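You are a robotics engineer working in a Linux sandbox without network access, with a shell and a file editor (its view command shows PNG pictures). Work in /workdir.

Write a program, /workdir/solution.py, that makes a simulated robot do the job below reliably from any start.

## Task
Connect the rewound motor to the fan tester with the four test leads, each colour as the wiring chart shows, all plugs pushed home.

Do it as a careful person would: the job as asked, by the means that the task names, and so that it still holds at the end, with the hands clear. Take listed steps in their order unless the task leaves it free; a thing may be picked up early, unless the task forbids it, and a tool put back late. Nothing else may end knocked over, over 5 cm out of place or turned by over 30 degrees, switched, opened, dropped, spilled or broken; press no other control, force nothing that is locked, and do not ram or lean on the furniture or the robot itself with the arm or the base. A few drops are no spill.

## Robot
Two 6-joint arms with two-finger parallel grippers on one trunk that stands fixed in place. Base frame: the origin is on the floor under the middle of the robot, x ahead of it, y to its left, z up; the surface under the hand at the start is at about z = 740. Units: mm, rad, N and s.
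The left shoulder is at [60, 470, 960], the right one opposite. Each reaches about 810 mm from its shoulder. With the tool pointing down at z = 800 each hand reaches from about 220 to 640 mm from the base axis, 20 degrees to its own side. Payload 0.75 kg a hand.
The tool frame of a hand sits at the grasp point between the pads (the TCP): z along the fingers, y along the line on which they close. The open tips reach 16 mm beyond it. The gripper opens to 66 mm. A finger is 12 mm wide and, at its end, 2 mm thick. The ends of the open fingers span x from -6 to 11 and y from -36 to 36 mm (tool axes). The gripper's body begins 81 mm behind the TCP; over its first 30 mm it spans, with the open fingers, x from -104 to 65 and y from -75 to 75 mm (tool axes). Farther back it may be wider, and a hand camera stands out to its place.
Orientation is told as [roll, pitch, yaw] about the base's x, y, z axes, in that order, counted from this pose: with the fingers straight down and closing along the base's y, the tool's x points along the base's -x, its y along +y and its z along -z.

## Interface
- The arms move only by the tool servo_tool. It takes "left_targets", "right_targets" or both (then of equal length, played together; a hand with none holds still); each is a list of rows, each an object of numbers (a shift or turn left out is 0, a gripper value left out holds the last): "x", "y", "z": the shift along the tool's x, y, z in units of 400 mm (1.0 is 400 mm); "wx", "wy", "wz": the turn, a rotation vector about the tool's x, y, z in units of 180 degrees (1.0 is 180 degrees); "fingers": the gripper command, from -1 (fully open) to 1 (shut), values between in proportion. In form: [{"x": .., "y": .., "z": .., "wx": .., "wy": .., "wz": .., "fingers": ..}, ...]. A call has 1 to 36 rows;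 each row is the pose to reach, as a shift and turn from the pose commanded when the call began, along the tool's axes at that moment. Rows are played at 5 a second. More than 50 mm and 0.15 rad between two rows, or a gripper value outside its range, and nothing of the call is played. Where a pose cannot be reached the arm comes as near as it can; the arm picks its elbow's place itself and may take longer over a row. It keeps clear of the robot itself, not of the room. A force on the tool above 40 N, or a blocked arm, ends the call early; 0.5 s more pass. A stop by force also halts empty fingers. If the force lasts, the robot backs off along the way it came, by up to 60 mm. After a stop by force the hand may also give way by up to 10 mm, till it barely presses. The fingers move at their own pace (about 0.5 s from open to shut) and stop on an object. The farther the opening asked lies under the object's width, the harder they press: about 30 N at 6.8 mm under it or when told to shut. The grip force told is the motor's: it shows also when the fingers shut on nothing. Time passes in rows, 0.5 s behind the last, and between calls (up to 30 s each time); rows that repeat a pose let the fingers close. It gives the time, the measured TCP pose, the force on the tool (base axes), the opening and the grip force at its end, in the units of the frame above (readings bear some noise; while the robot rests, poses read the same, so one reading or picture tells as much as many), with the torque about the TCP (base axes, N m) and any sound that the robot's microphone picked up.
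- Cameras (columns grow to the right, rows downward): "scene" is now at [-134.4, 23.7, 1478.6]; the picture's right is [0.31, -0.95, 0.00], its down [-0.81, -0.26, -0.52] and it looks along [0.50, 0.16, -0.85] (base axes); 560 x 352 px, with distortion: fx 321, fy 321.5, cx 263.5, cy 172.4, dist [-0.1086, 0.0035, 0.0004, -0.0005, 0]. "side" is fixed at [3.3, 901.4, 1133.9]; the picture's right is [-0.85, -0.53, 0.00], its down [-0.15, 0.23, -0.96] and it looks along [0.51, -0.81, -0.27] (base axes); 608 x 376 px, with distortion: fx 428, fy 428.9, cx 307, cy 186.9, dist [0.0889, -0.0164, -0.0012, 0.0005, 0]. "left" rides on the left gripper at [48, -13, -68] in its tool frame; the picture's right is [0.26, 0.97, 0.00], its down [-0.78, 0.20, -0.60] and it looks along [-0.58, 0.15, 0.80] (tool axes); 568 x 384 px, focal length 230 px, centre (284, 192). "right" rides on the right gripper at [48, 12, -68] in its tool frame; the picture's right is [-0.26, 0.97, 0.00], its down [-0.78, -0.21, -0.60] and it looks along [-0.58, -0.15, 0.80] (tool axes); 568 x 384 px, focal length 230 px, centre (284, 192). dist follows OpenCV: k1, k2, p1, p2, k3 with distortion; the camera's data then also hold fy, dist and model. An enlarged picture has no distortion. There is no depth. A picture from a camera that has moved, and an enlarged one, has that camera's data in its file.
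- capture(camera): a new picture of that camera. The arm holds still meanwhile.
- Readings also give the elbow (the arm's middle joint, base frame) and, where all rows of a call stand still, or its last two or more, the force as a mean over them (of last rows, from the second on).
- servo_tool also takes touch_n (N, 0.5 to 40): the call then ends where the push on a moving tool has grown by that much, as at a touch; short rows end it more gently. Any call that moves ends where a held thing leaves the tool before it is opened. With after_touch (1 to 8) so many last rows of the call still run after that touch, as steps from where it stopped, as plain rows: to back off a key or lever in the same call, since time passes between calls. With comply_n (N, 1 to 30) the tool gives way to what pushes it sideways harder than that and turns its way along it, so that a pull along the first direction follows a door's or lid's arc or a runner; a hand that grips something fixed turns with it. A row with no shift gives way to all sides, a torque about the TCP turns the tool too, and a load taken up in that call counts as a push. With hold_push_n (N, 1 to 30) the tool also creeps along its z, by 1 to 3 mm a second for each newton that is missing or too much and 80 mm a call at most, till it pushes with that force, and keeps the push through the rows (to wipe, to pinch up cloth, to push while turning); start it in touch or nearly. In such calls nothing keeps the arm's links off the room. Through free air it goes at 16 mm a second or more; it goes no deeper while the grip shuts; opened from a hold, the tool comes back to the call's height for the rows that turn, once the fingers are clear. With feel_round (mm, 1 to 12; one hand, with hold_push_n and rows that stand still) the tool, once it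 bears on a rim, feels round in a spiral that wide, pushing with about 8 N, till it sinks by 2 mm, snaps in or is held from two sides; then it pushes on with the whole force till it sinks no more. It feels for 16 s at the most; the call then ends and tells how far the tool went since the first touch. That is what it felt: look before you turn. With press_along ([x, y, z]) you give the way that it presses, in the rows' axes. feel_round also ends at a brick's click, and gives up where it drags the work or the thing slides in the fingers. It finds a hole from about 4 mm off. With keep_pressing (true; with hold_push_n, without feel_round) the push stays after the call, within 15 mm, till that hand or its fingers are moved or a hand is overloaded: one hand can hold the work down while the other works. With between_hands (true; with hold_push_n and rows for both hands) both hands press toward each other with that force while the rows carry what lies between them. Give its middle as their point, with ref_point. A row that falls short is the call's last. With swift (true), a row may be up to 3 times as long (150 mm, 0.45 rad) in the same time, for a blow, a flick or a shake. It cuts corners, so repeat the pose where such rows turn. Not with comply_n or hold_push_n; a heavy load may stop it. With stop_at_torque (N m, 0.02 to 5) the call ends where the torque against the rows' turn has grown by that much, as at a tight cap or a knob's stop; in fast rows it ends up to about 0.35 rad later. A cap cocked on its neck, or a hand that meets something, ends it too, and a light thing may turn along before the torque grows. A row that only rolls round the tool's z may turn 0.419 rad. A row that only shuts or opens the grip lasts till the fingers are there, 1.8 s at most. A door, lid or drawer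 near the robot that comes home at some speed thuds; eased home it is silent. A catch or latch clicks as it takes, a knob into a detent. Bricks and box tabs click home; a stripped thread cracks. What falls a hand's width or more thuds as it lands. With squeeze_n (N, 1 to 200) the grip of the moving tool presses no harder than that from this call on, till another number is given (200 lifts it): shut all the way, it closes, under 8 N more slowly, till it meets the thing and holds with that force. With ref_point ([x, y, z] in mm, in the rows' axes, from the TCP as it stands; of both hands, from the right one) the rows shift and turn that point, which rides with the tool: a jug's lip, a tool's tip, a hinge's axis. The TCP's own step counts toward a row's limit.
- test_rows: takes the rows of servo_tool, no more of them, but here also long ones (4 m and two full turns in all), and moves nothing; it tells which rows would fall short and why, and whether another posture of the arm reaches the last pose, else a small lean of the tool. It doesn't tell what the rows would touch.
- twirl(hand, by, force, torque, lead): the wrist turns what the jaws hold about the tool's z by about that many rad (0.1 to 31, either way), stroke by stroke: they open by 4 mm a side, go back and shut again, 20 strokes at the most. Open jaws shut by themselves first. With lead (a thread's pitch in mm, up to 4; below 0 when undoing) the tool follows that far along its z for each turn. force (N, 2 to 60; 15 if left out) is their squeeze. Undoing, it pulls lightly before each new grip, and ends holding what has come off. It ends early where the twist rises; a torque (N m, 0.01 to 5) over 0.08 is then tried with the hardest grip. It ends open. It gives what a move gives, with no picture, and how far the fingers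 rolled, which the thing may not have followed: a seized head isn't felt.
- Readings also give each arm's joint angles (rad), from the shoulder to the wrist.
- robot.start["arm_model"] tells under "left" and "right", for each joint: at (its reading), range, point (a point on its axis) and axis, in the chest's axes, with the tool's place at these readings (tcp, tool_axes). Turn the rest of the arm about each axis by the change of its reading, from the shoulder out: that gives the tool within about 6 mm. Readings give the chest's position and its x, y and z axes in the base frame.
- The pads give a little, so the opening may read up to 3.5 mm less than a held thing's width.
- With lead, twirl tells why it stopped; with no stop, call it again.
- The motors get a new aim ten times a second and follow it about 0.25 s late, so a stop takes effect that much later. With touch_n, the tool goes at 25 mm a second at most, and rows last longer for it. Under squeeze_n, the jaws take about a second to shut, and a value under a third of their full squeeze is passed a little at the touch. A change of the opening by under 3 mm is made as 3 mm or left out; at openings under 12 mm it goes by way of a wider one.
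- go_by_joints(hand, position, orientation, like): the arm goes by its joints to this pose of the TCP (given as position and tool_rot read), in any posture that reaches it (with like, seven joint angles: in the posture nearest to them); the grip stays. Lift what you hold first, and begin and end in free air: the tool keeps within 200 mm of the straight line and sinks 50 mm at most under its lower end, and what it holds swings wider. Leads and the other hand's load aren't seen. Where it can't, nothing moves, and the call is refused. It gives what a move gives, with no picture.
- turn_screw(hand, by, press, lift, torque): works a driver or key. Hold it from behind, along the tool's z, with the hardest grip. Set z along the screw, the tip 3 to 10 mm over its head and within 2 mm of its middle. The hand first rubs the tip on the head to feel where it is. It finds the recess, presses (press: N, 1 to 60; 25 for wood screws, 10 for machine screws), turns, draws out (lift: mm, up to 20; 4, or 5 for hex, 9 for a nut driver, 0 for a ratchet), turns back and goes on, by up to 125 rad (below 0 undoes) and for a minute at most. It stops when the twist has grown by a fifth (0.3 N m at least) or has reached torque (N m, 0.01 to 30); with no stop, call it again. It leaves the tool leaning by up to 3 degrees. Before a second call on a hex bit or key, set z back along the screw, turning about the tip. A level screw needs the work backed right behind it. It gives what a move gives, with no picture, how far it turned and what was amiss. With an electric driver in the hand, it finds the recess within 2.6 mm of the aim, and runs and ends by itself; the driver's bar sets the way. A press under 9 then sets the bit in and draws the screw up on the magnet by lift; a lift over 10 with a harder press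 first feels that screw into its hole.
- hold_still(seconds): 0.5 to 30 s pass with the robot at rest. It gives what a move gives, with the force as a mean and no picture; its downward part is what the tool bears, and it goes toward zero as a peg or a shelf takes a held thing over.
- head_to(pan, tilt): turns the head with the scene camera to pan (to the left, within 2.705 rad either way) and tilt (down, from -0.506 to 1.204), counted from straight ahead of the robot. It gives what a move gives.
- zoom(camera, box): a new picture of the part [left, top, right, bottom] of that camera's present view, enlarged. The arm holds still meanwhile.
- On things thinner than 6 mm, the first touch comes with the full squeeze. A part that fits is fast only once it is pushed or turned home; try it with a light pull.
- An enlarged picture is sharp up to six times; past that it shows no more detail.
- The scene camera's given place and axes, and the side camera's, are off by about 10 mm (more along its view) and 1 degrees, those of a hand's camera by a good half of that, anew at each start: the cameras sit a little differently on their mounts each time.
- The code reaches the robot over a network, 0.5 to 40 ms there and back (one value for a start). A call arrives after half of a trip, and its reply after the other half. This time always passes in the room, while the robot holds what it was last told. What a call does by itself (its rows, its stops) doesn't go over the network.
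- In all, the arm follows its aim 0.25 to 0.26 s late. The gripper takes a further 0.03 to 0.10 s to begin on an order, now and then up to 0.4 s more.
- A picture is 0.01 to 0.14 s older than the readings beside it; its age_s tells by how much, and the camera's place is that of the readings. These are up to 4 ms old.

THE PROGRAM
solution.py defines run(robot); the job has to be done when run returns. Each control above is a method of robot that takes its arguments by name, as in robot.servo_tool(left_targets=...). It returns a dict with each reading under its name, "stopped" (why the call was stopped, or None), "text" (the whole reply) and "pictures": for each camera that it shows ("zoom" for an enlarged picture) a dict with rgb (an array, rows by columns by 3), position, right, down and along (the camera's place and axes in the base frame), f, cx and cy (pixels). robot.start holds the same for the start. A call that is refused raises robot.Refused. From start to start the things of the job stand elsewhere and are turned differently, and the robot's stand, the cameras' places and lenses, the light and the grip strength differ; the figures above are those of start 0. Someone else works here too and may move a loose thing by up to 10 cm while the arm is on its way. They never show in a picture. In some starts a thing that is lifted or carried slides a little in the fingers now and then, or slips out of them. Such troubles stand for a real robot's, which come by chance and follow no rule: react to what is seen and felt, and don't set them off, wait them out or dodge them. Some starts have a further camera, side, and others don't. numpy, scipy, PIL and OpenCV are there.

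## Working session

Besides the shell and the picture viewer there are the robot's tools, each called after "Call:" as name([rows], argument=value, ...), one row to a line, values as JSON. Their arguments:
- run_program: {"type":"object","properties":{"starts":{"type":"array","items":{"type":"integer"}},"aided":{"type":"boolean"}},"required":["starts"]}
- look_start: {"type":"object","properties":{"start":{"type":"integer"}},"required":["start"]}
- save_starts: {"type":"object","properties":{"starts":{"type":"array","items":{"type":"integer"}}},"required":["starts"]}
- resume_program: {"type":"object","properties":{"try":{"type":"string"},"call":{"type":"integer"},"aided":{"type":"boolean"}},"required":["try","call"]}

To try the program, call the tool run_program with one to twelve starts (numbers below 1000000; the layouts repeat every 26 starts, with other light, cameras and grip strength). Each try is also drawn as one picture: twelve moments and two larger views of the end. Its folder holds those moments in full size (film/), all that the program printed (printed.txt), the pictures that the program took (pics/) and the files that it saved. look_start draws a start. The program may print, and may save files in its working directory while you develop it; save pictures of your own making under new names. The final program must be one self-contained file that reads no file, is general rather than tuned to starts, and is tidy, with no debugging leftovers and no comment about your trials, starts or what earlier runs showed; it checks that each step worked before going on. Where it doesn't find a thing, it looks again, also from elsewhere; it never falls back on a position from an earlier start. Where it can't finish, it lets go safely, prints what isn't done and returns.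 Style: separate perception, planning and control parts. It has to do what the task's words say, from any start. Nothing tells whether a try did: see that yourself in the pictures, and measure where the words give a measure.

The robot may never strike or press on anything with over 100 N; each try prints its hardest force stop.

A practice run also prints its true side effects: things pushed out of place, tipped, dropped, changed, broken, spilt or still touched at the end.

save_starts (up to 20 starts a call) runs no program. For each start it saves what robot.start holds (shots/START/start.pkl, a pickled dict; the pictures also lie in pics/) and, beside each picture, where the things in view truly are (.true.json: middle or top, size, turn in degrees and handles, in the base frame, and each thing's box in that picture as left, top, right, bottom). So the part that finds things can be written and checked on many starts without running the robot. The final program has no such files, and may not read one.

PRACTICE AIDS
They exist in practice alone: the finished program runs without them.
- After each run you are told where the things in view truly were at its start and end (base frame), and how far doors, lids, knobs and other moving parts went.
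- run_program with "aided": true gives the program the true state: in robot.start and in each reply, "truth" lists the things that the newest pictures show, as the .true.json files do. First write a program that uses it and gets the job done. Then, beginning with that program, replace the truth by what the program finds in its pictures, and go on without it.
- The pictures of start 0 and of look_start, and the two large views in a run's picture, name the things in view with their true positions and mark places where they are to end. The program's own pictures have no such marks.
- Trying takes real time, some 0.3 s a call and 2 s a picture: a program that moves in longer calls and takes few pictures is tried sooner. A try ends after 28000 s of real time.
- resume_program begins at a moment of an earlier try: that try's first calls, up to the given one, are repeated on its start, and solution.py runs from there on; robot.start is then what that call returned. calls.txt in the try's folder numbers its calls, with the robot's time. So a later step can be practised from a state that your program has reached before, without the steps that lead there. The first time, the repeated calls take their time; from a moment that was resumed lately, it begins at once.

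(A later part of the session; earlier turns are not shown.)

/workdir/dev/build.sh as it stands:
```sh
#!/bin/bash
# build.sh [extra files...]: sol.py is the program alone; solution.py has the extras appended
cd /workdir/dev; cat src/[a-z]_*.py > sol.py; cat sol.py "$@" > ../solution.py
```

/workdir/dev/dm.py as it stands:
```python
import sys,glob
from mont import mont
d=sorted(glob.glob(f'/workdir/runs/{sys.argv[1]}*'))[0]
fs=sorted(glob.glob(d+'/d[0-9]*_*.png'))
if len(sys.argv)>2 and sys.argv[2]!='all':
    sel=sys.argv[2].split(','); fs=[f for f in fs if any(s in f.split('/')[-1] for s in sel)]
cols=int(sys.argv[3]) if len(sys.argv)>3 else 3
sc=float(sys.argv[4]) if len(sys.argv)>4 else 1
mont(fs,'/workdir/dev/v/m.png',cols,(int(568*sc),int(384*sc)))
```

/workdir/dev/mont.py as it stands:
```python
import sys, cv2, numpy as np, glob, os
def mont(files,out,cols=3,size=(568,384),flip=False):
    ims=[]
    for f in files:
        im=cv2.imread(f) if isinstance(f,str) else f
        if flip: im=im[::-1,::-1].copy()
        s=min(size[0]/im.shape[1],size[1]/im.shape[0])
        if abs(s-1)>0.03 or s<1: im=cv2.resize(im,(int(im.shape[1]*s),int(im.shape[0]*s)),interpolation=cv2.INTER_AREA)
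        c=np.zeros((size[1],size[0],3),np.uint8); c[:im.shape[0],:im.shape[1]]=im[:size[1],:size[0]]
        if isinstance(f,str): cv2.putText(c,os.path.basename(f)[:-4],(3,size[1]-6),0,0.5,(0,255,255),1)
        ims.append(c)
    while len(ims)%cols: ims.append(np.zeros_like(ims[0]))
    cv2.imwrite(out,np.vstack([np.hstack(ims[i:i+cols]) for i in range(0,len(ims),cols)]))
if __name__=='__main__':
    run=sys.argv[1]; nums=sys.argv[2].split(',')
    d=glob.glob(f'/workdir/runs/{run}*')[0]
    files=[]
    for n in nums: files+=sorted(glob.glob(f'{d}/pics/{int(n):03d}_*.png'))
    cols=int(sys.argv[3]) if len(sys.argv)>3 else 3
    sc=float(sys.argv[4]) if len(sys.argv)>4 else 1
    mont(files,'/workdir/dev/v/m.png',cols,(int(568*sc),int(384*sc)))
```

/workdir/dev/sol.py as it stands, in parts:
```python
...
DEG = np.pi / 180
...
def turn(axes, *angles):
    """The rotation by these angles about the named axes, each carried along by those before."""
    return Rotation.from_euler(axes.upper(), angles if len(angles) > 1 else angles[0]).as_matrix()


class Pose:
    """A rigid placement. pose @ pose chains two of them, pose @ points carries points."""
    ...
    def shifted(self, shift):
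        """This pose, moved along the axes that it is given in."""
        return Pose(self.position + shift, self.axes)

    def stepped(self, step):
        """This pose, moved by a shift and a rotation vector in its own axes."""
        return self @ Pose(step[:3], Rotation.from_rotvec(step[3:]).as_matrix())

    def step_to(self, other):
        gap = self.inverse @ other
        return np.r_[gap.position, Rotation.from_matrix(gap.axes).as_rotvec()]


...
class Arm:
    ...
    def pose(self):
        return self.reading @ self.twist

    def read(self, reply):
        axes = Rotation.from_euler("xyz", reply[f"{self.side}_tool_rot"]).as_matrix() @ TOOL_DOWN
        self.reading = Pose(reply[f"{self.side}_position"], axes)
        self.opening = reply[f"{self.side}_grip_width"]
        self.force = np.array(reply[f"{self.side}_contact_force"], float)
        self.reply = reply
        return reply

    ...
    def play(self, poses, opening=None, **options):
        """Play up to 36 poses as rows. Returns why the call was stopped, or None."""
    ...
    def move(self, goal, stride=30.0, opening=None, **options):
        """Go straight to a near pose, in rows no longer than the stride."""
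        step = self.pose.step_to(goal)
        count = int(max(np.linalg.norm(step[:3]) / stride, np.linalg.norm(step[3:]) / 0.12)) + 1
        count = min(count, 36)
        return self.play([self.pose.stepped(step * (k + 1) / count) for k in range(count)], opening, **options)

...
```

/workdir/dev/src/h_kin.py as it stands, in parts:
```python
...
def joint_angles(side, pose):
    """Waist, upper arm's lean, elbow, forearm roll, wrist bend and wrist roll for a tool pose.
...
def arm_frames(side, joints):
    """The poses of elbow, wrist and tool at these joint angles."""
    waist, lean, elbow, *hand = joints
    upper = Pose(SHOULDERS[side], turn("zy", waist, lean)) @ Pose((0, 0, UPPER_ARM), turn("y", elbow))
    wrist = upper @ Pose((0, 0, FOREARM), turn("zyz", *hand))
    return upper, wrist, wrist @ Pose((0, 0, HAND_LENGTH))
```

```bash
cd /workdir/dev; head -62 ../runs/012_start3/printed.txt | cut -c1-260 | grep -v "^right_\|^chest\|^head\|elbow"; grep -n "" ../runs/012_start3/calls.txt | sed -n 36,56p | tr '\n' ';'; ls ../runs/012_start3/pics | grep png | tr '\n' ' '
```

```text
0.9852941176470589
0.9264705882352942
true plug [428.0, 415.0, 746.0]
coarse 0.98 [421.5 406.5 746.5]
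fit 70 [419.5 409.4 735.5] [102.8   3.5   0.1] 0.84 158
fit 28 [417.2 416.  737.1] [103.    1.8  -0.1] 0.69 100
stopped in row 4 (left hand): the force on the tool changed by as much as was asked; the commanded pose now lies on the row's line, as far along as the tool got [-2.1 -0.8  5. ] [-0.6  0.1  0.8]
fit 0 [417.5 418.3 738.7] [102.6   0.5  -0.1] 0.7 92
low [ 3.2 -2.3 -3.6] [0.6 0.3 0.1]
width 11.8
held [-0.2  0.4 -0.7] [ 0.   3.  -0.1] 0.95 52
high 0.8 [-1.7  1.4  5. ] [-0.   0.  -0.6] twist [0. 0. 0.] [-3.3 -3.3  4.8] 0.79 214
held again [-0.1 -0.   0.2] [-0.  1.  0.] 0.94 51
near [0.8 2.5 1.7] [-0.3 -0.2  0.4] 0.98 159
tip [-14.4  -4.7  -2. ]
 edge [-1.7  2.5 -1.9] [2.3 2.3 1. ] [-0.2  0.1 -0.1]
 edge [-0.4 -0.  -0.2] [ 0.4 -0.2 -0.1] [-0.1  0.1 -0.1]
 edge [ 0.8 -0.2 -0. ] [-0.6  0.   0.4] [ 0.4 -0.1  0. ]
 edge [-0.7  0.4 -0.3] [0.8 0.2 0. ] [-0.4 -0.1 -0.1]
 edge [ 0.2 -0.4  0.1] [-0.4 -0.2 -0.2] [0.  0.3 0.4]
held again [ 0.6  0.1 -0.4] [-0.  -0.2 -0. ] 0.91 49
near [-0.2 -0.1 -0.2] [ 0.2 -0.2  0.4] 0.99 157
tip [-4.  -0.3  0.2]
tip [-2.   0.1  0.3] [-7.6  5.9  1.1]
tip [19.1  1.6 -5. ] [-0.4 -0.7  3.5] stopped in row 8 (left hand): it sank and bears again, or is held from two sides; the commanded pose is now the measured one
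clock: 51.2
left_position: [503.4, 187.6, 801.3]
left_tool_rot: [-0.028, -0.288, 0.174]
left_contact_force: [-0.4, -0.7, 3.5]
left_mean force: [-18.11, 5.69, 1.68]
left_wrist_torque: [-0.01, -0.34, -0.02]
left_grip_width: 11.8
left_grip_force: 32.8
left_joint angles: [0.637, 0.665, 0.0, 1.494, -0.267, 0.78, 0.979]
left joints allow a turn about the tool's z of: [4.014, -2.094]
the left tool went since the first touch: [11.2, 4.3, 0.1]
stopped in row 8 (left hand): it sank and bears again, or is held from two sides; the commanded pose is now the measured one
[('black test lead', [438.0, 106.0, 756.0]), ('black test plug', [510.0, 187.0, 789.0]), ('black test plug', [509.0, -89.0, 746.0]), ('rewound motor', [601.0, 173.0, 805.0])]
relaxed [19.1  1.7 -4.9] [ 9.8 -5.8  0.8]
open [15.9  3.6 -7.7] [ 4.4 -2.8 -2.1]
[('black test lead', [438.0, 107.0, 755.0]), ('black test plug', [509.0, 188.0, 788.0]), ('black test plug', [509.0, -89.0, 746.0])]
true plug [456.0, -167.0, 746.0]
coarse 1.17 [ 460.5 -172.   746.5]
fit 70 [ 461.3 -172.   748.4] [-93.8  -0.8  -0.5] 0.87 145
fit 28 [ 458.1 -171.   746.2] [-93.9  -3.8   0.1] 0.77 119
stopped in row 5 (right hand): the force on the tool changed by as much as was asked; the commanded pose now lies on the row's line, as far along as the tool got [-2.7 -0.1  3.4] [-6.  -5.   0.8]
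fit 0 [ 457.2 -170.3  746.7] [-93.1  -2.2  -1.2] 0.84 113
low [-0.6  2.9 -3.1] [-2.  -0.8  0.7]
width 12.0
36:36 34.6 s servo_tool;37:37 36.1 s servo_tool;38:38 37.6 s servo_tool;39:39 39.2 s servo_tool;40:40 39.2 s zoom;41:41 39.2 s zoom;42:42 41.0 s servo_tool;43:43 41.0 s zoom;44:44 51.2 s servo_tool;45:45 51.2 s zoom;46:46 51.3 s capture;47:47 52.2 s servo_tool;48:48 53.8 s servo_tool;49:49 54.7 s servo_tool;50:50 54.7 s zoom;51:51 57.4 s servo_tool;52:52 58.2 s servo_tool;53:53 58.2 s zoom;54:54 58.2 s capture;55:55 58.2 s zoom;56:56 58.3 s zoom;000_left.png 000_right.png 000_scene.png 000_side.png 003_left.png 009_right.png 013_scene.png 014_zoom.png 015_zoom.png 018_zoom.png 019_zoom.png 023_zoom.png 026_zoom.png 030_zoom.png 033_zoom.png 037_zoom.png 038_zoom.png 045_zoom.png 046_zoom.png 048_zoom.png 051_zoom.png 052_scene.png 056_zoom.png 060_zoom.png 061_scene.png 062_zoom.png 063_zoom.png 066_zoom.png 067_zoom.png 072_zoom.png 078_zoom.png 081_zoom.png 085_zoom.png 090_zoom.png 091_zoom.png 098_zoom.png 099_zoom.png 101_zoom.png 104_zoom.png 105_scene.png 109_zoom.png 113_zoom.png 114_scene.png 
```

View /workdir/runs/012_start3/film.png

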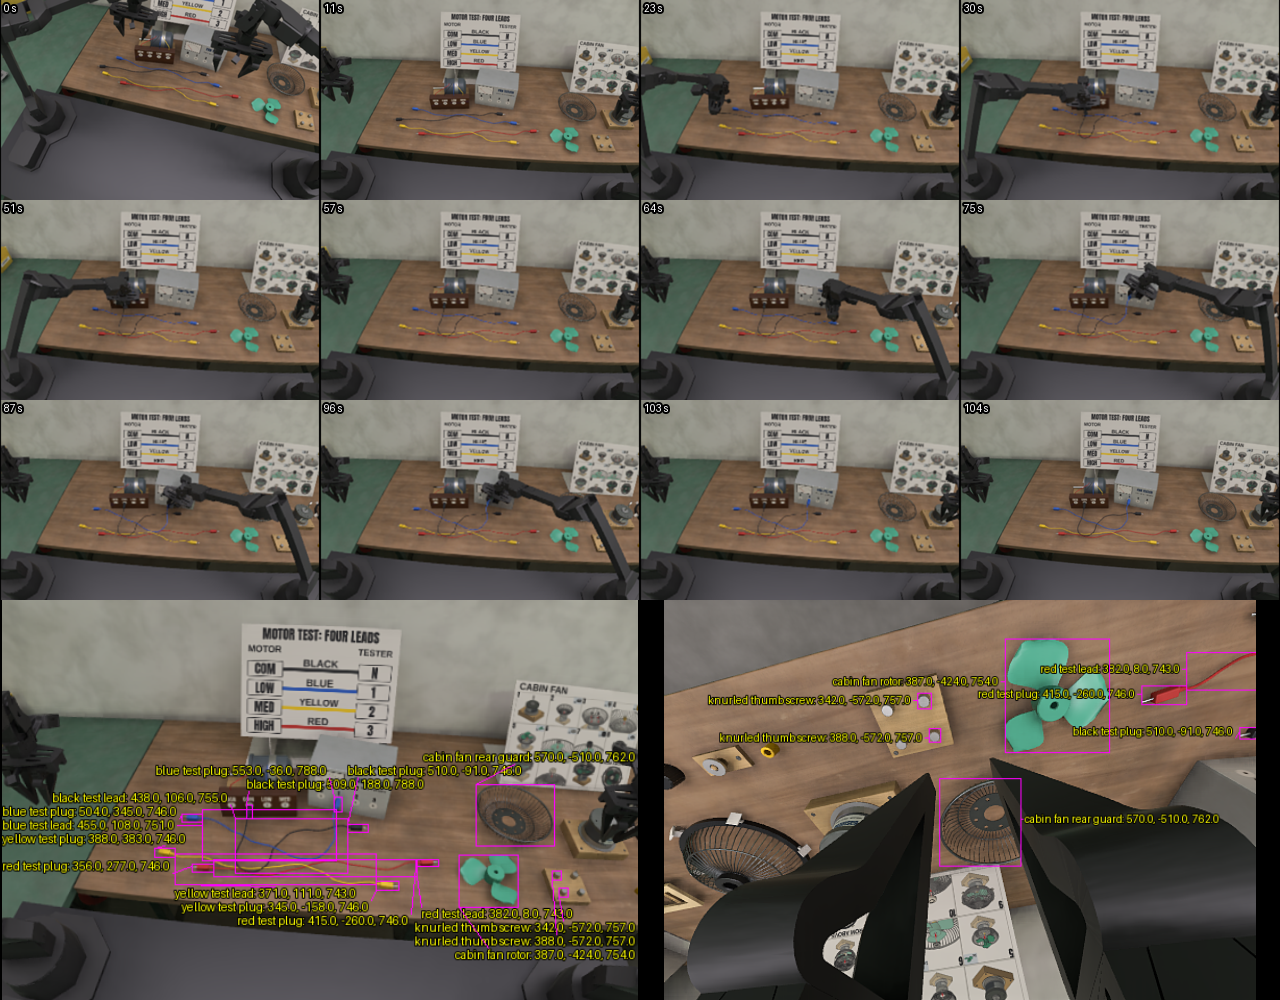

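```bash
cd /workdir/dev; grep -n heard ../runs/012_start3/printed.txt; python3 mont.py 012 48,51,56,60,101,104,109,113 3 1
```

```text
102:heard: snap
```

View /workdir/dev/v/m.png

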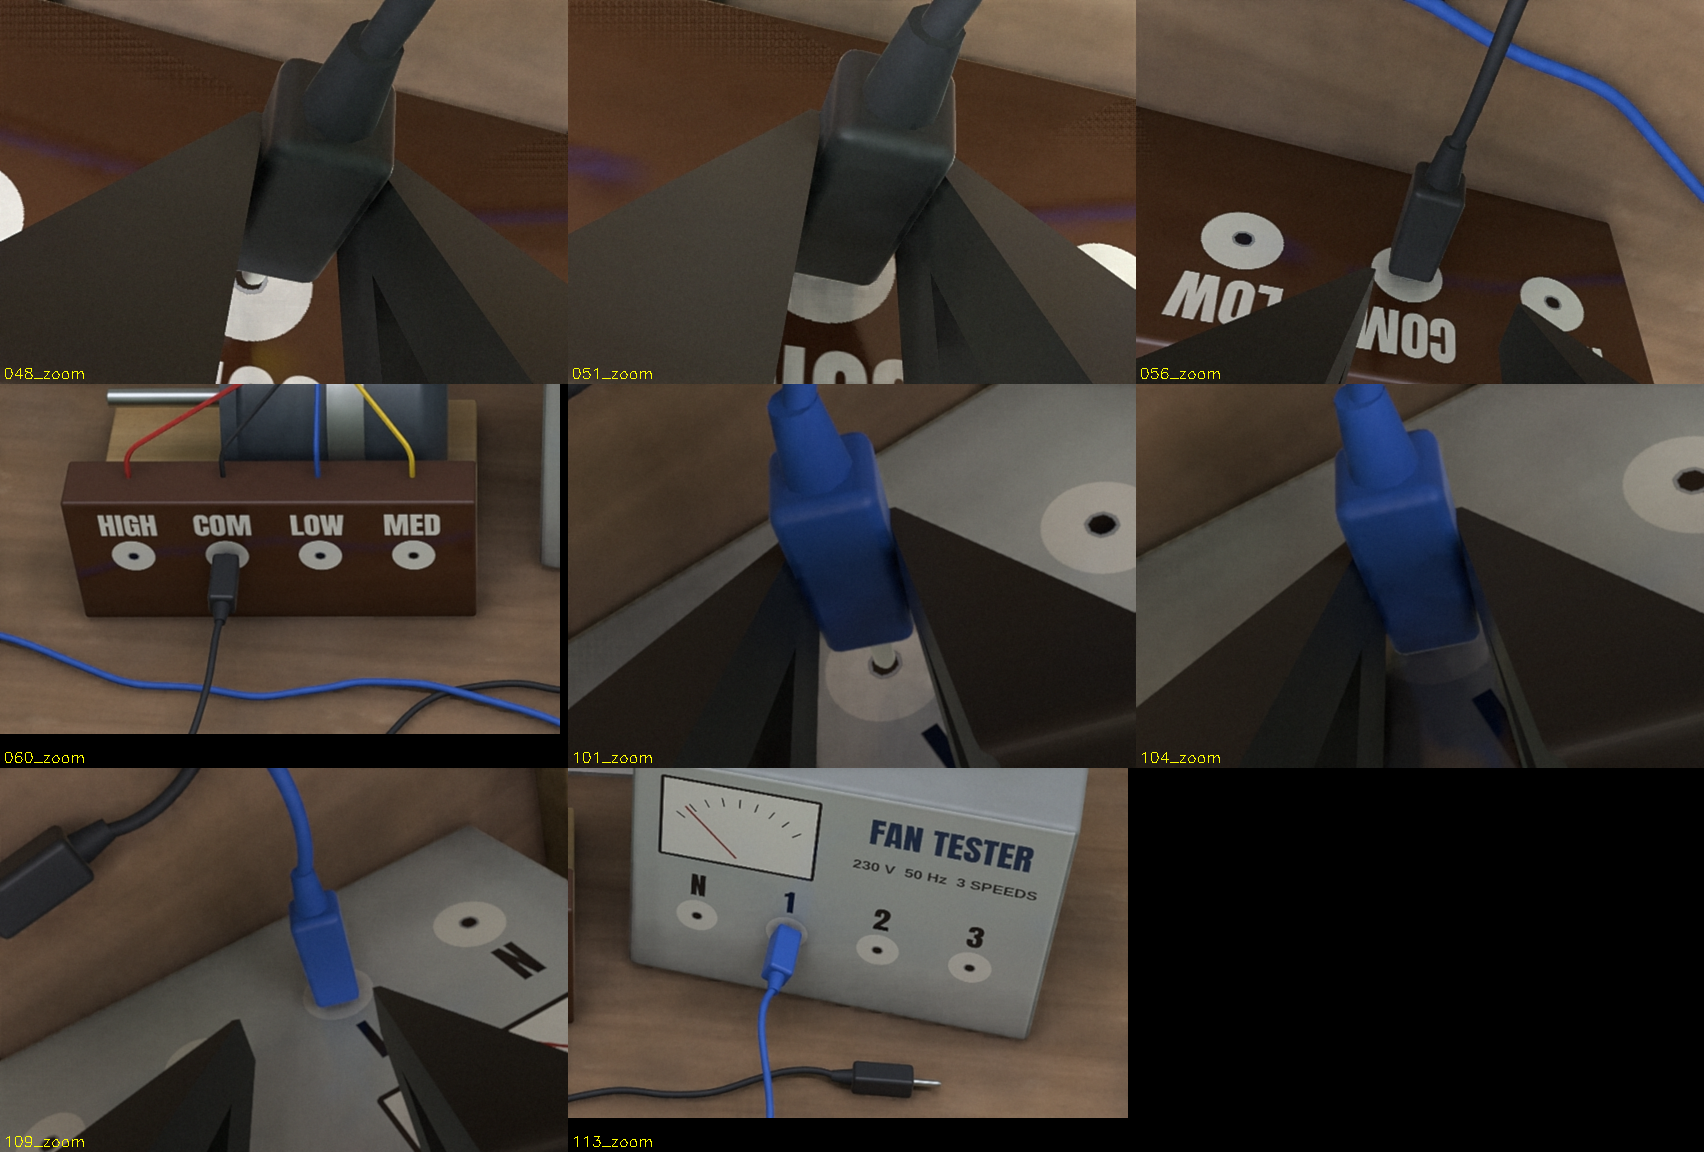

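```bash
cd /workdir/dev; cat > e1.py <<'EOF'

np.set_printoptions(precision=1,suppress=True,linewidth=220)
def things(r):
    t=r['truth']; return t['things'] if isinstance(t,dict) else t
class Bare(Arm):
    def __init__(s,robot,side):
        s.robot,s.side,s.twist=robot,side,Pose(); s.read(robot.start)
def state(robot,arm,tag):
    T=things(robot.capture(camera='scene'))
    heard=[l for l in arm.reply['text'].split('\n') if l.startswith('heard')]
    print(tag,arm.pose.position,'F',arm.force,[(t['name'][:5],t['centre'],t['yaw']) if 'motor' in t['name'] else t['centre'] for t in T if 'motor' in t['name'] or (t['name']=='black test plug' and t['centre'][1]>50)],heard,(arm.reply['stopped'] or '')[:90])
def run(robot):
    a=Bare(robot,'left'); n=np.array([np.cos(7*DEG),np.sin(7*DEG),0])
    state(robot,a,'start')
    for i in range(18):
        a.move(a.pose.shifted(2*n)); state(robot,a,i)
    print(list(a.reply))
EOF
./build.sh e1.py
```

```text
(no output)
```

Call:
resume_program(try="012_start3", call=42, aided=true)

```text
start 3: the program ran to its end; ended at 55 s after 37 calls; force stops 1, the hardest at 40 N; side effects: tl black lead a is still touched; picture: runs/013_start3/film.png
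truly, at the start (base frame, mm): yellow test lead middle [371.0, 111.0, 743.0]; yellow test plug middle [388.0, 383.0, 746.0], turned -9.0 degrees; yellow test plug middle [345.0, -158.0, 746.0], turned -178.0 degrees; black test lead middle [468.0, 157.0, 743.0]; black test plug middle [428.0, 415.0, 746.0], turned 126.0 degrees; black test plug middle [509.0, -99.0, 746.0], turned -35.0 degrees; red test lead middle [382.0, 8.0, 743.0]; red test plug middle [356.0, 277.0, 746.0], turned -100.0 degrees; red test plug middle [415.0, -260.0, 746.0], turned -32.0 degrees; blue test lead middle [476.0, 91.0, 743.0]; blue test plug middle [503.0, 350.0, 746.0], turned -77.0 degrees; blue test plug middle [456.0, -167.0, 746.0], turned -121.0 degrees; rewound motor middle [596.0, 171.0, 805.0], turned -83.0 degrees; fan tester middle [624.0, -74.0, 815.0], turned -98.0 degrees
truly, at the end (base frame, mm): yellow test lead middle [371.0, 111.0, 743.0]; yellow test plug middle [388.0, 383.0, 746.0], turned 10.0 degrees; yellow test plug middle [345.0, -158.0, 746.0], turned 177.0 degrees; black test lead middle [436.0, 104.0, 754.0]; black test plug middle [504.0, 183.0, 788.0], turned 45.0 degrees; black test plug middle [509.0, -89.0, 746.0], turned -146.0 degrees; red test lead middle [382.0, 8.0, 743.0]; red test plug middle [356.0, 277.0, 746.0], turned -100.0 degrees; red test plug middle [415.0, -260.0, 746.0], turned -32.0 degrees; blue test lead middle [475.0, 91.0, 743.0]; blue test plug middle [503.0, 350.0, 746.0], turned -103.0 degrees; blue test plug middle [456.0, -167.0, 746.0], turned -86.0 degrees; rewound motor middle [596.0, 171.0, 805.0], turned -83.0 degrees; knurled thumb screw middle [342.0, -572.0, 757.0], turned -90.0 degrees; knurled thumb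 screw middle [388.0, -572.0, 757.0], turned -90.0 degrees; cabin fan rotor middle [387.0, -424.0, 754.0], turned -50.0 degrees
1.0, 805.0], -83.0)] [] 
1 [485.9 183.2 804. ] F [-6.9  6.1  1.4] [[494.0, 181.0, 792.0], ('rewou', [596.0, 171.0, 805.0], -83.0)] [] 
2 [486.5 182.8 803.5] F [-6.5  5.2  1.4] [[494.0, 181.0, 791.0], ('rewou', [596.0, 171.0, 805.0], -83.0)] [] 
3 [486.9 182.8 802.1] F [-9.9  5.5  0.4] [[495.0, 181.0, 790.0], ('rewou', [596.0, 171.0, 805.0], -83.0)] [] 
4 [488.9 184.5 801.4] F [-9.2  5.4  1.9] [[497.0, 182.0, 789.0], ('rewou', [596.0, 171.0, 805.0], -83.0)] [] 
5 [490.2 184.3 801.5] F [-11.    7.8   3.9] [[498.0, 182.0, 789.0], ('rewou', [596.0, 171.0, 805.0], -83.0)] [] 
6 [490.6 184.4 801.4] F [-11.7   7.6   3. ] [[498.0, 182.0, 789.0], ('rewou', [596.0, 171.0, 805.0], -83.0)] [] 
7 [492.7 184.7 801.4] F [-11.7   6.9   2.5] [[500.0, 183.0, 789.0], ('rewou', [596.0, 171.0, 805.0], -83.0)] [] 
8 [493.9 184.8 801.3] F [-13.9   9.3   3.9] [[501.0, 183.0, 789.0], ('rewou', [596.0, 171.0, 805.0], -83.0)] [] 
9 [494.2 184.7 801.3] F [-17.1  10.1   5.9] [[501.0, 183.0, 789.0], ('rewou', [596.0, 171.0, 805.0], -83.0)] [] 
10 [494.6 184.3 801.4] F [-21.3  11.9   9.1] [[502.0, 183.0, 789.0], ('rewou', [596.0, 171.0, 805.0], -83.0)] [] 
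11 [494.9 184.2 801.3] F [-22.8  13.4  10.3] [[502.0, 183.0, 789.0], ('rewou', [596.0, 171.0, 805.0], -83.0)] [] 
12 [496.3 184.2 800.7] F [-24.3  13.7  10. ] [[503.0, 183.0, 789.0], ('rewou', [596.0, 171.0, 805.0], -83.0)] [] 
13 [496.6 184.2 800.4] F [-24.8  13.6  11.5] [[503.0, 183.0, 788.0], ('rewou', [596.0, 171.0, 805.0], -83.0)] [] 
14 [497.4 184.2 799.7] F [-27.4  14.6  12.9] [[504.0, 183.0, 788.0], ('rewou', [596.0, 171.0, 805.0], -83.0)] [] 
15 [497.7 184.1 799.5] F [-31.7  17.4  14.6] [[504.0, 183.0, 788.0], ('rewou', [596.0, 171.0, 805.0], -83.0)] [] 
16 [497.5 183.7 799.5] F [ 1.9 -1.9  5. ] [[504.0, 183.0, 788.0], ('rewou', [596.0, 171.0, 805.0], -83.0)] [] stopped in row 1 (left hand): the force on the tool passed its limit at 40 N (the readings
17 [497.4 183.8 799.6] F [-3.4  1.9  4.3] [[504.0, 183.0, 788.0], ('rewou', [596.0, 171.0, 805.0], -83.0)] [] 
['stopped', 'text', 'clock', 'left_position', 'left_tool_rot', 'left_contact_force', 'left_wrist_torque', 'left_grip_width', 'left_grip_force', 'left_joint angles', 'left_elbow', 'right_position', 'right_tool_rot', 'right_contact_force', 'right_wrist_torque', 'right_grip_width', 'right_grip_force', 'right_joint angles', 'right_elbow', "left joints allow a turn about the tool's z of", 'chest position', 'chest axes', 'head pan, tilt', 'stops so far', 'truth', 'pictures']
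```

```bash
cd /workdir/dev; cat >> src/h_kin.py <<'EOF'


def jacobian(side, pose):
    """How the tool's position and its turn about the base's axes change with each joint."""
    joints = joint_angles(side, pose)
    here = arm_frames(side, joints)[2]
    steps = np.array([here.step_to(arm_frames(side, joints + nudge)[2]) for nudge in np.eye(6) * 1e-5]) / 1e-5
    return np.r_[here.axes @ steps.T[:3], here.axes @ steps.T[3:]]
EOF
python3 - <<'EOF'
s=open('e1.py').read()
open('ehead.py','w').write(s[:s.index('def run(')])
open('e2.py','w').write('''def run(robot):
    a=Bare(robot,'left'); n=np.array([np.cos(7*DEG),np.sin(7*DEG),0])
    aim=a.pose; X=[];Y=[]
    def go(goal):
        nonlocal aim
        aim=aim.stepped(a.pose.step_to(goal)); st=a.play([goal]*3)
        w=np.r_[a.reply['left_mean force'] if 'left_mean force' in a.reply else a.force,np.array(a.reply['left_wrist_torque'])*1000]
        X.append(joint_angles('left',aim)-joint_angles('left',a.pose)); Y.append(-jacobian('left',a.pose).T@w/1000)
        print(X[-1]*1000,np.round(Y[-1],2).tolist(),st)
    for i in range(10): go(a.pose.shifted(2*n))
    for j,amp in enumerate((.012,.02,.02,.04,.03,.05)):
        for s in (1,-1,-1,1):
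            q=joint_angles('left',a.pose); q[j]+=s*amp; go(arm_frames('left',q)[2])
    X=np.array(X);Y=np.array(Y)
    for j in range(6):
        p=np.polyfit(X[:,j],Y[:,j],1); print(j,p,np.std(Y[:,j]-np.polyval(p,X[:,j]))*1000)
''')
EOF
./build.sh ehead.py e2.py
```

```text
(no output)
```

Call:
resume_program(try="012_start3", call=42, aided=false)

```text
start 3: the program ran to its end; ended at 79 s after 34 calls; force stops 0; side effects: tl black lead a is still touched; picture: runs/014_start3/film.png
truly, at the start (base frame, mm): yellow test lead middle [371.0, 111.0, 743.0]; yellow test plug middle [388.0, 383.0, 746.0], turned -9.0 degrees; yellow test plug middle [345.0, -158.0, 746.0], turned -178.0 degrees; black test lead middle [468.0, 157.0, 743.0]; black test plug middle [428.0, 415.0, 746.0], turned 126.0 degrees; black test plug middle [509.0, -99.0, 746.0], turned -35.0 degrees; red test lead middle [382.0, 8.0, 743.0]; red test plug middle [356.0, 277.0, 746.0], turned -100.0 degrees; red test plug middle [415.0, -260.0, 746.0], turned -32.0 degrees; blue test lead middle [476.0, 91.0, 743.0]; blue test plug middle [503.0, 350.0, 746.0], turned -77.0 degrees; blue test plug middle [456.0, -167.0, 746.0], turned -121.0 degrees; rewound motor middle [596.0, 171.0, 805.0], turned -83.0 degrees; fan tester middle [624.0, -74.0, 815.0], turned -98.0 degrees
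truly, at the end (base frame, mm): yellow test lead middle [371.0, 111.0, 743.0]; yellow test plug middle [388.0, 383.0, 746.0], turned 10.0 degrees; yellow test plug middle [345.0, -158.0, 746.0], turned 178.0 degrees; black test lead middle [436.0, 104.0, 753.0]; black test plug middle [503.0, 183.0, 787.0], turned 0.0 degrees; black test plug middle [509.0, -90.0, 746.0], turned -140.0 degrees; red test lead middle [382.0, 8.0, 743.0]; red test plug middle [356.0, 277.0, 746.0], turned -100.0 degrees; red test plug middle [415.0, -260.0, 746.0], turned -32.0 degrees; blue test lead middle [475.0, 91.0, 743.0]; blue test plug middle [503.0, 350.0, 746.0], turned -103.0 degrees; blue test plug middle [456.0, -167.0, 746.0], turned -87.0 degrees; rewound motor middle [596.0, 171.0, 805.0], turned -83.0 degrees; knurled thumb screw middle [342.0, -572.0, 757.0], turned -90.0 degrees; knurled thumb screw middle [388.0, -572.0, 757.0], turned -90.0 degrees; cabin fan rotor middle [387.0, -424.0, 754.0], turned -50.0 degrees
 -3.9, 0.37, -2.17, 0.04] None
[ 6.9  0.  -6.   2.7 -8.3 11.1] [0.16, -0.67, -4.65, 0.54, -2.53, 0.08] None
[ 5.8  0.  -6.1  4.1 -7.2  6.2] [0.43, -0.54, -4.29, 0.53, -2.34, 0.06] None
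[ 7.3  0.3 -6.4  8.7 -9.8  6.2] [0.49, -0.07, -4.61, 0.52, -2.62, 0.04] None
[ 10.4   1.9  -9.2   6.1 -12.4  13.4] [0.68, 0.34, -5.19, 0.6, -3.11, 0.08] None
[ 19.    0.1  -2.5  20.2 -20.9  -3.2] [1.3, 0.56, -5.35, 0.69, -3.22, 0.03] None
[  7.9  -0.7  -1.   18.  -22.    2. ] [0.77, 1.58, -3.79, 0.62, -2.78, 0.2] None
[ -3.1  -1.1  -0.8  15.8 -21.6   8.5] [0.1, 1.66, -4.38, 0.56, -3.08, 0.24] None
[  8.6  -1.1  -1.4  15.3 -21.1   8.6] [0.66, 2.36, -2.89, 0.53, -2.54, 0.24] None
[  6.6  12.8  -0.1  18.3 -16.3   3.6] [0.54, 4.68, -2.73, 0.37, -2.97, 0.17] None
[  7.2  -7.7   1.9  16.  -20.4   7.6] [1.13, 1.9, -2.92, 0.6, -2.09, 0.12] None
[  6.8 -27.5   2.4  16.4 -20.5   5. ] [1.05, -1.41, -2.28, 0.62, -1.12, 0.14] None
[  7.1  -7.1   1.1  16.6 -19.6   5.2] [0.33, 0.32, -3.49, 0.65, -2.14, 0.21] None
[  7.1  -6.3  18.4  15.3 -15.5   1.7] [1.19, 4.36, 2.4, 0.06, 0.28, 0.13] None
[  6.7  -6.2  -1.5  15.  -15.6   1.6] [0.61, 0.58, -3.35, 0.67, -2.1, 0.19] None
[  5.6  -9.  -12.8  26.2 -26.3   0.8] [-0.03, -2.58, -8.1, 1.08, -4.31, 0.25] None
[  6.3  -8.5   4.5  22.6 -22.5  -0.5] [0.9, 1.88, -1.98, 0.61, -1.83, 0.26] None
[ 12.8  -9.1   0.9  32.  -22.8   6.3] [1.33, 0.24, -3.16, 1.06, -2.02, 0.37] None
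[  9.6  -8.8   2.6   5.2 -22.    4.7] [0.93, 1.84, -3.2, 0.41, -2.33, 0.04] None
[ -0.9  -7.8   5.8   7.2 -18.6 -12.2] [0.35, 2.63, -1.21, -0.02, -1.58, -0.05] None
[  4.   -8.3   3.2  26.7 -18.4   1.3] [0.64, -0.35, -3.06, 0.88, -1.75, 0.33] None
[  8.3  -9.3   5.3  14.5   1.4 -15.9] [0.43, -2.39, -2.89, 0.39, -0.97, -0.08] None
[  6.8  -9.4   4.9  18.4 -24.2  -6. ] [0.77, 0.59, -2.35, 0.41, -1.69, 0.07] None
[  4.6  -9.    0.9  21.2 -41.2   4.5] [1.0, 3.46, -2.95, 0.58, -2.99, 0.16] None
[  4.9  -8.1  -0.6  21.1 -10.8   4.8] [1.11, 2.24, -1.89, 0.5, -1.67, 0.16] None
[  3.8  -7.7   1.4  24.9 -15.8  17.5] [0.75, 1.52, -2.49, 0.6, -1.83, 0.28] None
[  5.5  -7.9   1.2  19.9 -16.6 -13.8] [0.43, -1.11, -3.86, 0.6, -2.15, 0.07] None
[  7.4  -8.7   0.5  12.6 -15.  -14.7] [0.74, -1.04, -3.25, 0.56, -1.7, -0.02] None
[  6.9  -8.1  -1.3  12.4 -12.5  18.2] [0.65, 0.01, -2.9, 0.61, -1.76, 0.19] None
0 [77.   0.1] 339.02645422891203
1 [68.2  0.9] 1646.8985032258563
2 [275.8  -3.2] 677.2110810534085
3 [20.2  0.2] 169.44802617321292
4 [35.6 -1.6] 721.5885266864095
5 [7.  0.1] 104.20484917256982
```

```bash
cd /workdir/dev; head -9 ../runs/014_start3/printed.txt; cat ../runs/014_start3/calls.txt | tail -36 | head -8
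```

```text
[ 0.8 -0.1 -1.1 -0.9  0.9  1.8] [-0.33, -0.41, -2.76, 0.14, -1.44, -0.03] None
[-0.3 -0.   1.2  1.3  0.3  0.3] [-0.3, -0.46, -2.76, 0.16, -1.45, -0.04] None
[ 2.8  0.3 -2.   1.1  0.   2.3] [-0.08, -0.43, -2.93, 0.2, -1.5, -0.04] None
[ 3.9 -2.2 -1.4  3.  -1.7  2.4] [-0.04, -0.9, -3.49, 0.3, -1.72, -0.02] None
[ 2.1 -1.8 -3.2  4.7 -2.6 -0.1] [-0.11, -0.77, -3.53, 0.28, -1.86, -0.03] None
[ 4.3 -1.9 -3.2  4.4 -5.6  8. ] [0.03, -0.29, -3.9, 0.37, -2.17, 0.04] None
[ 6.9  0.  -6.   2.7 -8.3 11.1] [0.16, -0.67, -4.65, 0.54, -2.53, 0.08] None
[ 5.8  0.  -6.1  4.1 -7.2  6.2] [0.43, -0.54, -4.29, 0.53, -2.34, 0.06] None
[ 7.3  0.3 -6.4  8.7 -9.8  6.2] [0.49, -0.07, -4.61, 0.52, -2.62, 0.04] None
41 39.2 s zoom
42 41.0 s servo_tool
43 42.1 s servo_tool
44 43.2 s servo_tool
45 44.4 s servo_tool
46 45.5 s servo_tool
47 46.6 s servo_tool
48 47.8 s servo_tool
```

```bash
cd /workdir/dev; cat > e3.py <<'EOF'
K=np.array([60,250,270,25,70,10])*1000.
def run(robot):
    a=Bare(robot,'left'); n=np.array([np.cos(7*DEG),np.sin(7*DEG),0])
    a.move(a.pose.shifted(2*n)); w0=a.force.copy()
    state(robot,a,'start')
    for F in (4,5,6,6,8,8,10,10,12,12,14,14,16,16,18,18,20,20,22,22,24,24,26,26):
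        d=F*n-(w0-a.force); J=jacobian('left',a.pose)
        dq=J.T@np.r_[d,np.cross((0,0,-12),d)]/K*0.8
        g=arm_frames('left',joint_angles('left',a.pose)+dq)[2]
        a.move(g,10); state(robot,a,f"{F} {turn('z',-7*DEG)@(w0-a.force)} {np.array(a.reply['left_tool_rot'])/DEG}")
        if 'snap' in a.reply['text'] or a.reply['stopped']: break
EOF
./build.sh ehead.py e3.py
```

```text
(no output)
```

Call:
resume_program(try="012_start3", call=42, aided=true)

```text
start 3: the program ran to its end; ended at 63 s after 50 calls; force stops 0; side effects: tl black lead a is still touched; picture: runs/015_start3/film.png
truly, at the start (base frame, mm): yellow test lead middle [371.0, 111.0, 743.0]; yellow test plug middle [388.0, 383.0, 746.0], turned -9.0 degrees; yellow test plug middle [345.0, -158.0, 746.0], turned -178.0 degrees; black test lead middle [468.0, 157.0, 743.0]; black test plug middle [428.0, 415.0, 746.0], turned 126.0 degrees; black test plug middle [509.0, -99.0, 746.0], turned -35.0 degrees; red test lead middle [382.0, 8.0, 743.0]; red test plug middle [356.0, 277.0, 746.0], turned -100.0 degrees; red test plug middle [415.0, -260.0, 746.0], turned -32.0 degrees; blue test lead middle [476.0, 91.0, 743.0]; blue test plug middle [503.0, 350.0, 746.0], turned -77.0 degrees; blue test plug middle [456.0, -167.0, 746.0], turned -121.0 degrees; rewound motor middle [596.0, 171.0, 805.0], turned -83.0 degrees; fan tester middle [624.0, -74.0, 815.0], turned -98.0 degrees
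truly, at the end (base frame, mm): yellow test lead middle [371.0, 111.0, 743.0]; yellow test plug middle [388.0, 383.0, 746.0], turned 10.0 degrees; yellow test plug middle [345.0, -158.0, 746.0], turned 177.0 degrees; black test lead middle [518.0, 158.0, 762.0]; black test plug middle [642.0, 324.0, 850.0], turned 6.0 degrees; black test plug middle [509.0, -90.0, 746.0], turned -163.0 degrees; red test lead middle [382.0, 8.0, 743.0]; red test plug middle [356.0, 277.0, 746.0], turned -100.0 degrees; red test plug middle [415.0, -260.0, 746.0], turned -32.0 degrees; blue test lead middle [481.0, 90.0, 743.0]; blue test plug middle [503.0, 350.0, 746.0], turned 177.0 degrees; blue test plug middle [456.0, -167.0, 746.0], turned 161.0 degrees; rewound motor middle [664.0, 200.0, 805.0], turned -111.0 degrees; knurled thumb screw middle [342.0, -572.0, 757.0], turned -90.0 degrees; knurled thumb screw middle [388.0, -572.0, 757.0], turned -90.0 degrees; cabin fan rotor middle [387.0, -424.0, 754.0], turned -50.0 degrees
7] F [-21.2   7.1   3.1] [[494.0, 179.0, 793.0], ('rewou', [596.0, 171.0, 805.0], -83.0)] [] 
12 [10.   2.1 -2.5] [ -5.5 -21.6  11.8] [486.9 181.6 804.7] F [-16.3   2.    4. ] [[494.0, 179.0, 793.0], ('rewou', [596.0, 171.0, 805.0], -83.0)] [] 
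12 [ 8.6  3.5 -0.4] [ -5.7 -21.6  12.2] [487.  181.4 804.7] F [-14.7   0.8   1.9] [[494.0, 179.0, 793.0], ('rewou', [596.0, 171.0, 805.0], -83.0)] [] 
14 [16.3 -2.3  0.6] [ -5.8 -21.7  12.2] [487.5 181.4 805. ] F [-23.1   5.6   0.9] [[495.0, 179.0, 793.0], ('rewou', [596.0, 171.0, 805.0], -83.0)] [] 
14 [13.6  2.2  0. ] [ -5.8 -21.7  12.3] [487.5 181.4 804.9] F [-19.8   1.5   1.5] [[495.0, 179.0, 793.0], ('rewou', [596.0, 171.0, 805.0], -83.0)] [] 
16 [13.1 -0.5 -1.1] [ -5.7 -22.   12.2] [488.2 181.5 805.1] F [-19.7   4.2   2.6] [[496.0, 179.0, 793.0], ('rewou', [597.0, 171.0, 805.0], -84.0)] [] 
16 [17.2 -0.6  1.2] [ -5.8 -22.1  11.9] [489.6 182.4 805. ] F [-23.7   3.8   0.3] [[497.0, 180.0, 793.0], ('rewou', [598.0, 172.0, 805.0], -84.0)] [] 
18 [18.1 -2.  -1. ] [ -5.7 -22.2  11.8] [490.  183.  805.3] F [-24.8   5.1   2.5] [[498.0, 180.0, 793.0], ('rewou', [599.0, 172.0, 805.0], -84.0)] [] 
18 [13.4  2.4  5.5] [ -5.5 -23.   11.5] [496.6 188.3 806.7] F [-19.6   1.3  -4. ] [[504.0, 185.0, 795.0], ('rewou', [605.0, 174.0, 805.0], -86.0)] [] 
20 [11.8  2.7  2.3] [ -5.7 -23.7  11.8] [505.6 195.2 808.6] F [-18.    1.2  -0.8] [[513.0, 192.0, 797.0], ('rewou', [613.0, 177.0, 805.0], -89.0)] [] 
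20 [14.2  1.6  2.8] [ -5.8 -24.4  12.4] [514.5 203.3 811.1] F [-20.5   2.   -1.3] [[522.0, 200.0, 800.0], ('rewou', [621.0, 181.0, 805.0], -92.0)] [] 
22 [11.8  1.8  2.9] [ -6.3 -25.8  13.6] [528.2 215.4 813.9] F [-18.1   2.1  -1.4] [[535.0, 212.0, 803.0], ('rewou', [632.0, 186.0, 805.0], -96.0)] [] 
22 [13.2  2.8  4.2] [ -6.6 -27.   14.4] [540.4 227.  817.4] F [-19.4   0.9  -2.7] [[547.0, 223.0, 807.0], ('rewou', [640.0, 191.0, 805.0], -100.0)] [] 
24 [8.  5.3 3.8] [ -7.2 -28.5  16. ] [557.3 244.8 823.2] F [-13.9  -0.9  -2.3] [[564.0, 240.0, 812.0], ('rewou', [652.0, 196.0, 805.0], -106.0)] [] 
24 [3.6 2.9 1.9] [ -8.4 -31.1  17.9] [581.4 267.3 833.7] F [-9.8  2.  -0.4] [[589.0, 262.0, 823.0], ('rewou', [660.0, 199.0, 805.0], -109.0)] [] 
26 [-4.2  4.6  4.3] [ -9.3 -34.4  21.1] [611.3 309.8 846.7] F [-1.9  1.2 -2.8] [[619.0, 304.0, 836.0], ('rewou', [664.0, 200.0, 805.0], -111.0)] [] 
26 [-8.2  7.3  5.6] [-11.1 -37.9  22.4] [632.9 331.  859.9] F [ 2.4 -0.9 -4.1] [[642.0, 324.0, 850.0], ('rewou', [664.0, 200.0, 805.0], -111.0)] []
```

```bash
cd /workdir/dev; cat > e4.py <<'EOF'
K=np.array([60,250,270,25,70,10])*1000.
def run(robot):
    a=Bare(robot,'left'); n=np.array([np.cos(7*DEG),np.sin(7*DEG),0])
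    state(robot,a,'start'); p0=a.pose.position; last=np.zeros(3)
    for F in range(4,34,2):
        want=F*n+(0,0,-0.6*F); d=want-last; last=want; J=jacobian('left',a.pose)
        dq=J.T@np.r_[d,np.cross((0,0,-12),d)]/K
        g=arm_frames('left',joint_angles('left',a.pose)+dq)[2]
        a.move(g,10); state(robot,a,f"{F} {turn('z',-7*DEG)@(-a.force)} {np.array(a.reply['left_tool_rot'])/DEG}")
        if 'snap' in a.reply['text'] or a.reply['stopped'] or np.linalg.norm(a.pose.position-p0)>12: break
EOF
./build.sh ehead.py e4.py
```

```text
(no output)
```

Call:
resume_program(try="012_start3", call=44, aided=true)

```text
start 3: the program ran to its end; ended at 57 s after 15 calls; force stops 0; side effects: tl black lead a is still touched; picture: runs/016_start3/film.png
truly, at the start (base frame, mm): yellow test lead middle [371.0, 111.0, 743.0]; yellow test plug middle [388.0, 383.0, 746.0], turned -9.0 degrees; yellow test plug middle [345.0, -158.0, 746.0], turned -178.0 degrees; black test lead middle [468.0, 157.0, 743.0]; black test plug middle [428.0, 415.0, 746.0], turned 126.0 degrees; black test plug middle [509.0, -99.0, 746.0], turned -35.0 degrees; red test lead middle [382.0, 8.0, 743.0]; red test plug middle [356.0, 277.0, 746.0], turned -100.0 degrees; red test plug middle [415.0, -260.0, 746.0], turned -32.0 degrees; blue test lead middle [476.0, 91.0, 743.0]; blue test plug middle [503.0, 350.0, 746.0], turned -77.0 degrees; blue test plug middle [456.0, -167.0, 746.0], turned -121.0 degrees; rewound motor middle [596.0, 171.0, 805.0], turned -83.0 degrees; fan tester middle [624.0, -74.0, 815.0], turned -98.0 degrees
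truly, at the end (base frame, mm): yellow test lead middle [371.0, 111.0, 743.0]; yellow test plug middle [388.0, 383.0, 746.0], turned 10.0 degrees; yellow test plug middle [345.0, -158.0, 746.0], turned 177.0 degrees; black test lead middle [440.0, 108.0, 755.0]; black test plug middle [513.0, 188.0, 789.0], turned 118.0 degrees; black test plug middle [509.0, -89.0, 746.0], turned -148.0 degrees; red test lead middle [382.0, 8.0, 743.0]; red test plug middle [356.0, 277.0, 746.0], turned -100.0 degrees; red test plug middle [415.0, -260.0, 746.0], turned -32.0 degrees; blue test lead middle [475.0, 91.0, 743.0]; blue test plug middle [503.0, 350.0, 746.0], turned -103.0 degrees; blue test plug middle [456.0, -167.0, 746.0], turned -85.0 degrees; rewound motor middle [601.0, 173.0, 805.0], turned -85.0 degrees; knurled thumb screw middle [342.0, -572.0, 757.0], turned -90.0 degrees; knurled thumb screw middle [388.0, -572.0, 757.0], turned -90.0 degrees; cabin fan rotor middle [387.0, -424.0, 754.0], turned -50.0 degrees
start [503.8 187.4 801.5] F [ 0.4 -0.4  3.8] [[510.0, 187.0, 789.0], ('rewou', [601.0, 173.0, 805.0], -85.0)] [] stopped in row 8 (left hand): it sank and bears again, or is held from two sides; the comm
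4 [ 6.1 -1.  -3. ] [ -1.5 -16.5   9.8] [503.8 187.7 801.4] F [-6.2  0.2  3. ] [[509.0, 187.0, 789.0], ('rewou', [601.0, 173.0, 805.0], -85.0)] [] 
6 [ 9.5 -1.3 -3.5] [ -1.4 -16.6   9.7] [504.  187.8 801.2] F [-9.6  0.1  3.5] [[509.0, 187.0, 789.0], ('rewou', [601.0, 173.0, 805.0], -85.0)] [] 
8 [ 9.6  0.3 -6.5] [ -1.4 -16.7   9.6] [504.  187.9 801.1] F [-9.5 -1.5  6.5] [[509.0, 188.0, 789.0], ('rewou', [601.0, 173.0, 805.0], -85.0)] [] 
10 [16.2 -1.9 -6.3] [ -1.2 -16.8   9.4] [503.8 188.1 800.8] F [-16.3  -0.1   6.3] [[510.0, 188.0, 789.0], ('rewou', [601.0, 173.0, 805.0], -85.0)] [] 
12 [18.8 -2.9 -7.9] [ -1.1 -16.9   9.3] [503.9 188.2 800.7] F [-19.    0.6   7.9] [[510.0, 188.0, 789.0], ('rewou', [601.0, 173.0, 805.0], -85.0)] [] 
14 [14.3  1.8 -5.2] [ -0.8 -17.4   8.7] [505.8 188.8 800.3] F [-14.   -3.5   5.2] [[512.0, 188.0, 789.0], ('rewou', [601.0, 173.0, 805.0], -85.0)] [] 
16 [19.2 -0.7 -4.2] [ -0.8 -17.6   8.2] [507.  189.4 800.2] F [-19.1  -1.6   4.2] [[513.0, 188.0, 789.0], ('rewou', [601.0, 173.0, 805.0], -85.0)] ['heard: snap']
```

```bash
cd /workdir; head -3 runs/013_start3/printed.txt; head -10 runs/015_start3/printed.txt | cut -c1-170; cd dev; python3 dm.py 012 d04,d06,d08 3 1
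```

```text
start [481.7 183.2 803.7] F [-6.7  5.8  2.4] [[490.0, 181.0, 791.0], ('rewou', [596.0, 171.0, 805.0], -83.0)] [] 
0 [483.  183.4 803.5] F [-6.7  5.3  1.5] [[491.0, 181.0, 791.0], ('rewou', [596.0, 171.0, 805.0], -83.0)] [] 
1 [485.9 183.2 804. ] F [-6.9  6.1  1.4] [[494.0, 181.0, 792.0], ('rewou', [596.0, 171.0, 805.0], -83.0)] [] 
start [483.  183.4 803.5] F [-6.6  5.3  1.5] [[491.0, 181.0, 791.0], ('rewou', [596.0, 171.0, 805.0], -83.0)] [] 
4 [ 2.9  0.7 -0.5] [ -5.3 -21.   12.6] [486.2 185.2 804. ] F [-9.4  4.3  2. ] [[494.0, 183.0, 792.0], ('rewou', [596.0, 171.0, 805.0], -83.0)] [] 
5 [ 1.7  3.6 -1. ] [ -5.5 -21.   13. ] [486.3 185.1 803.9] F [-7.8  1.5  2.5] [[494.0, 183.0, 792.0], ('rewou', [596.0, 171.0, 805.0], -83.0)] [] 
6 [ 6.8  0.9 -0.8] [ -5.7 -21.4  12.6] [486.6 182.8 804.7] F [-13.2   3.6   2.3] [[494.0, 181.0, 792.0], ('rewou', [596.0, 171.0, 805.0], -83.0)] [] 
6 [ 6.3 -0.9  0.1] [ -5.8 -21.5  12.5] [486.7 181.5 804.9] F [-13.    5.4   1.4] [[494.0, 179.0, 793.0], ('rewou', [596.0, 171.0, 805.0], -83.0)] [] 
8 [5.3 2.5 0.5] [ -6.1 -21.5  12.9] [486.9 181.1 805. ] F [-11.6   2.2   1. ] [[494.0, 179.0, 793.0], ('rewou', [596.0, 171.0, 805.0], -83.0)] [] 
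8 [12.7 -4.9  0.6] [ -6.  -21.5  12.7] [486.8 181.1 804.9] F [-19.8   8.6   0.9] [[494.0, 179.0, 793.0], ('rewou', [596.0, 171.0, 805.0], -83.0)] [] 
10 [7.1 1.8 0.9] [ -5.8 -21.6  12.5] [486.8 181.3 804.8] F [-13.4   2.7   0.6] [[494.0, 179.0, 793.0], ('rewou', [596.0, 171.0, 805.0], -83.0)] [] 
10 [14.3 -3.6 -1.6] [ -5.5 -21.6  11.8] [486.9 181.5 804.7] F [-21.2   7.1   3.1] [[494.0, 179.0, 793.0], ('rewou', [596.0, 171.0, 805.0], -83.0)] [] 
12 [10.   2.1 -2.5] [ -5.5 -21.6  11.8] [486.9 181.6 804.7] F [-16.3   2.    4. ] [[494.0, 179.0, 793.0], ('rewou', [596.0, 171.0, 805.0], -83.0)] [] 
```

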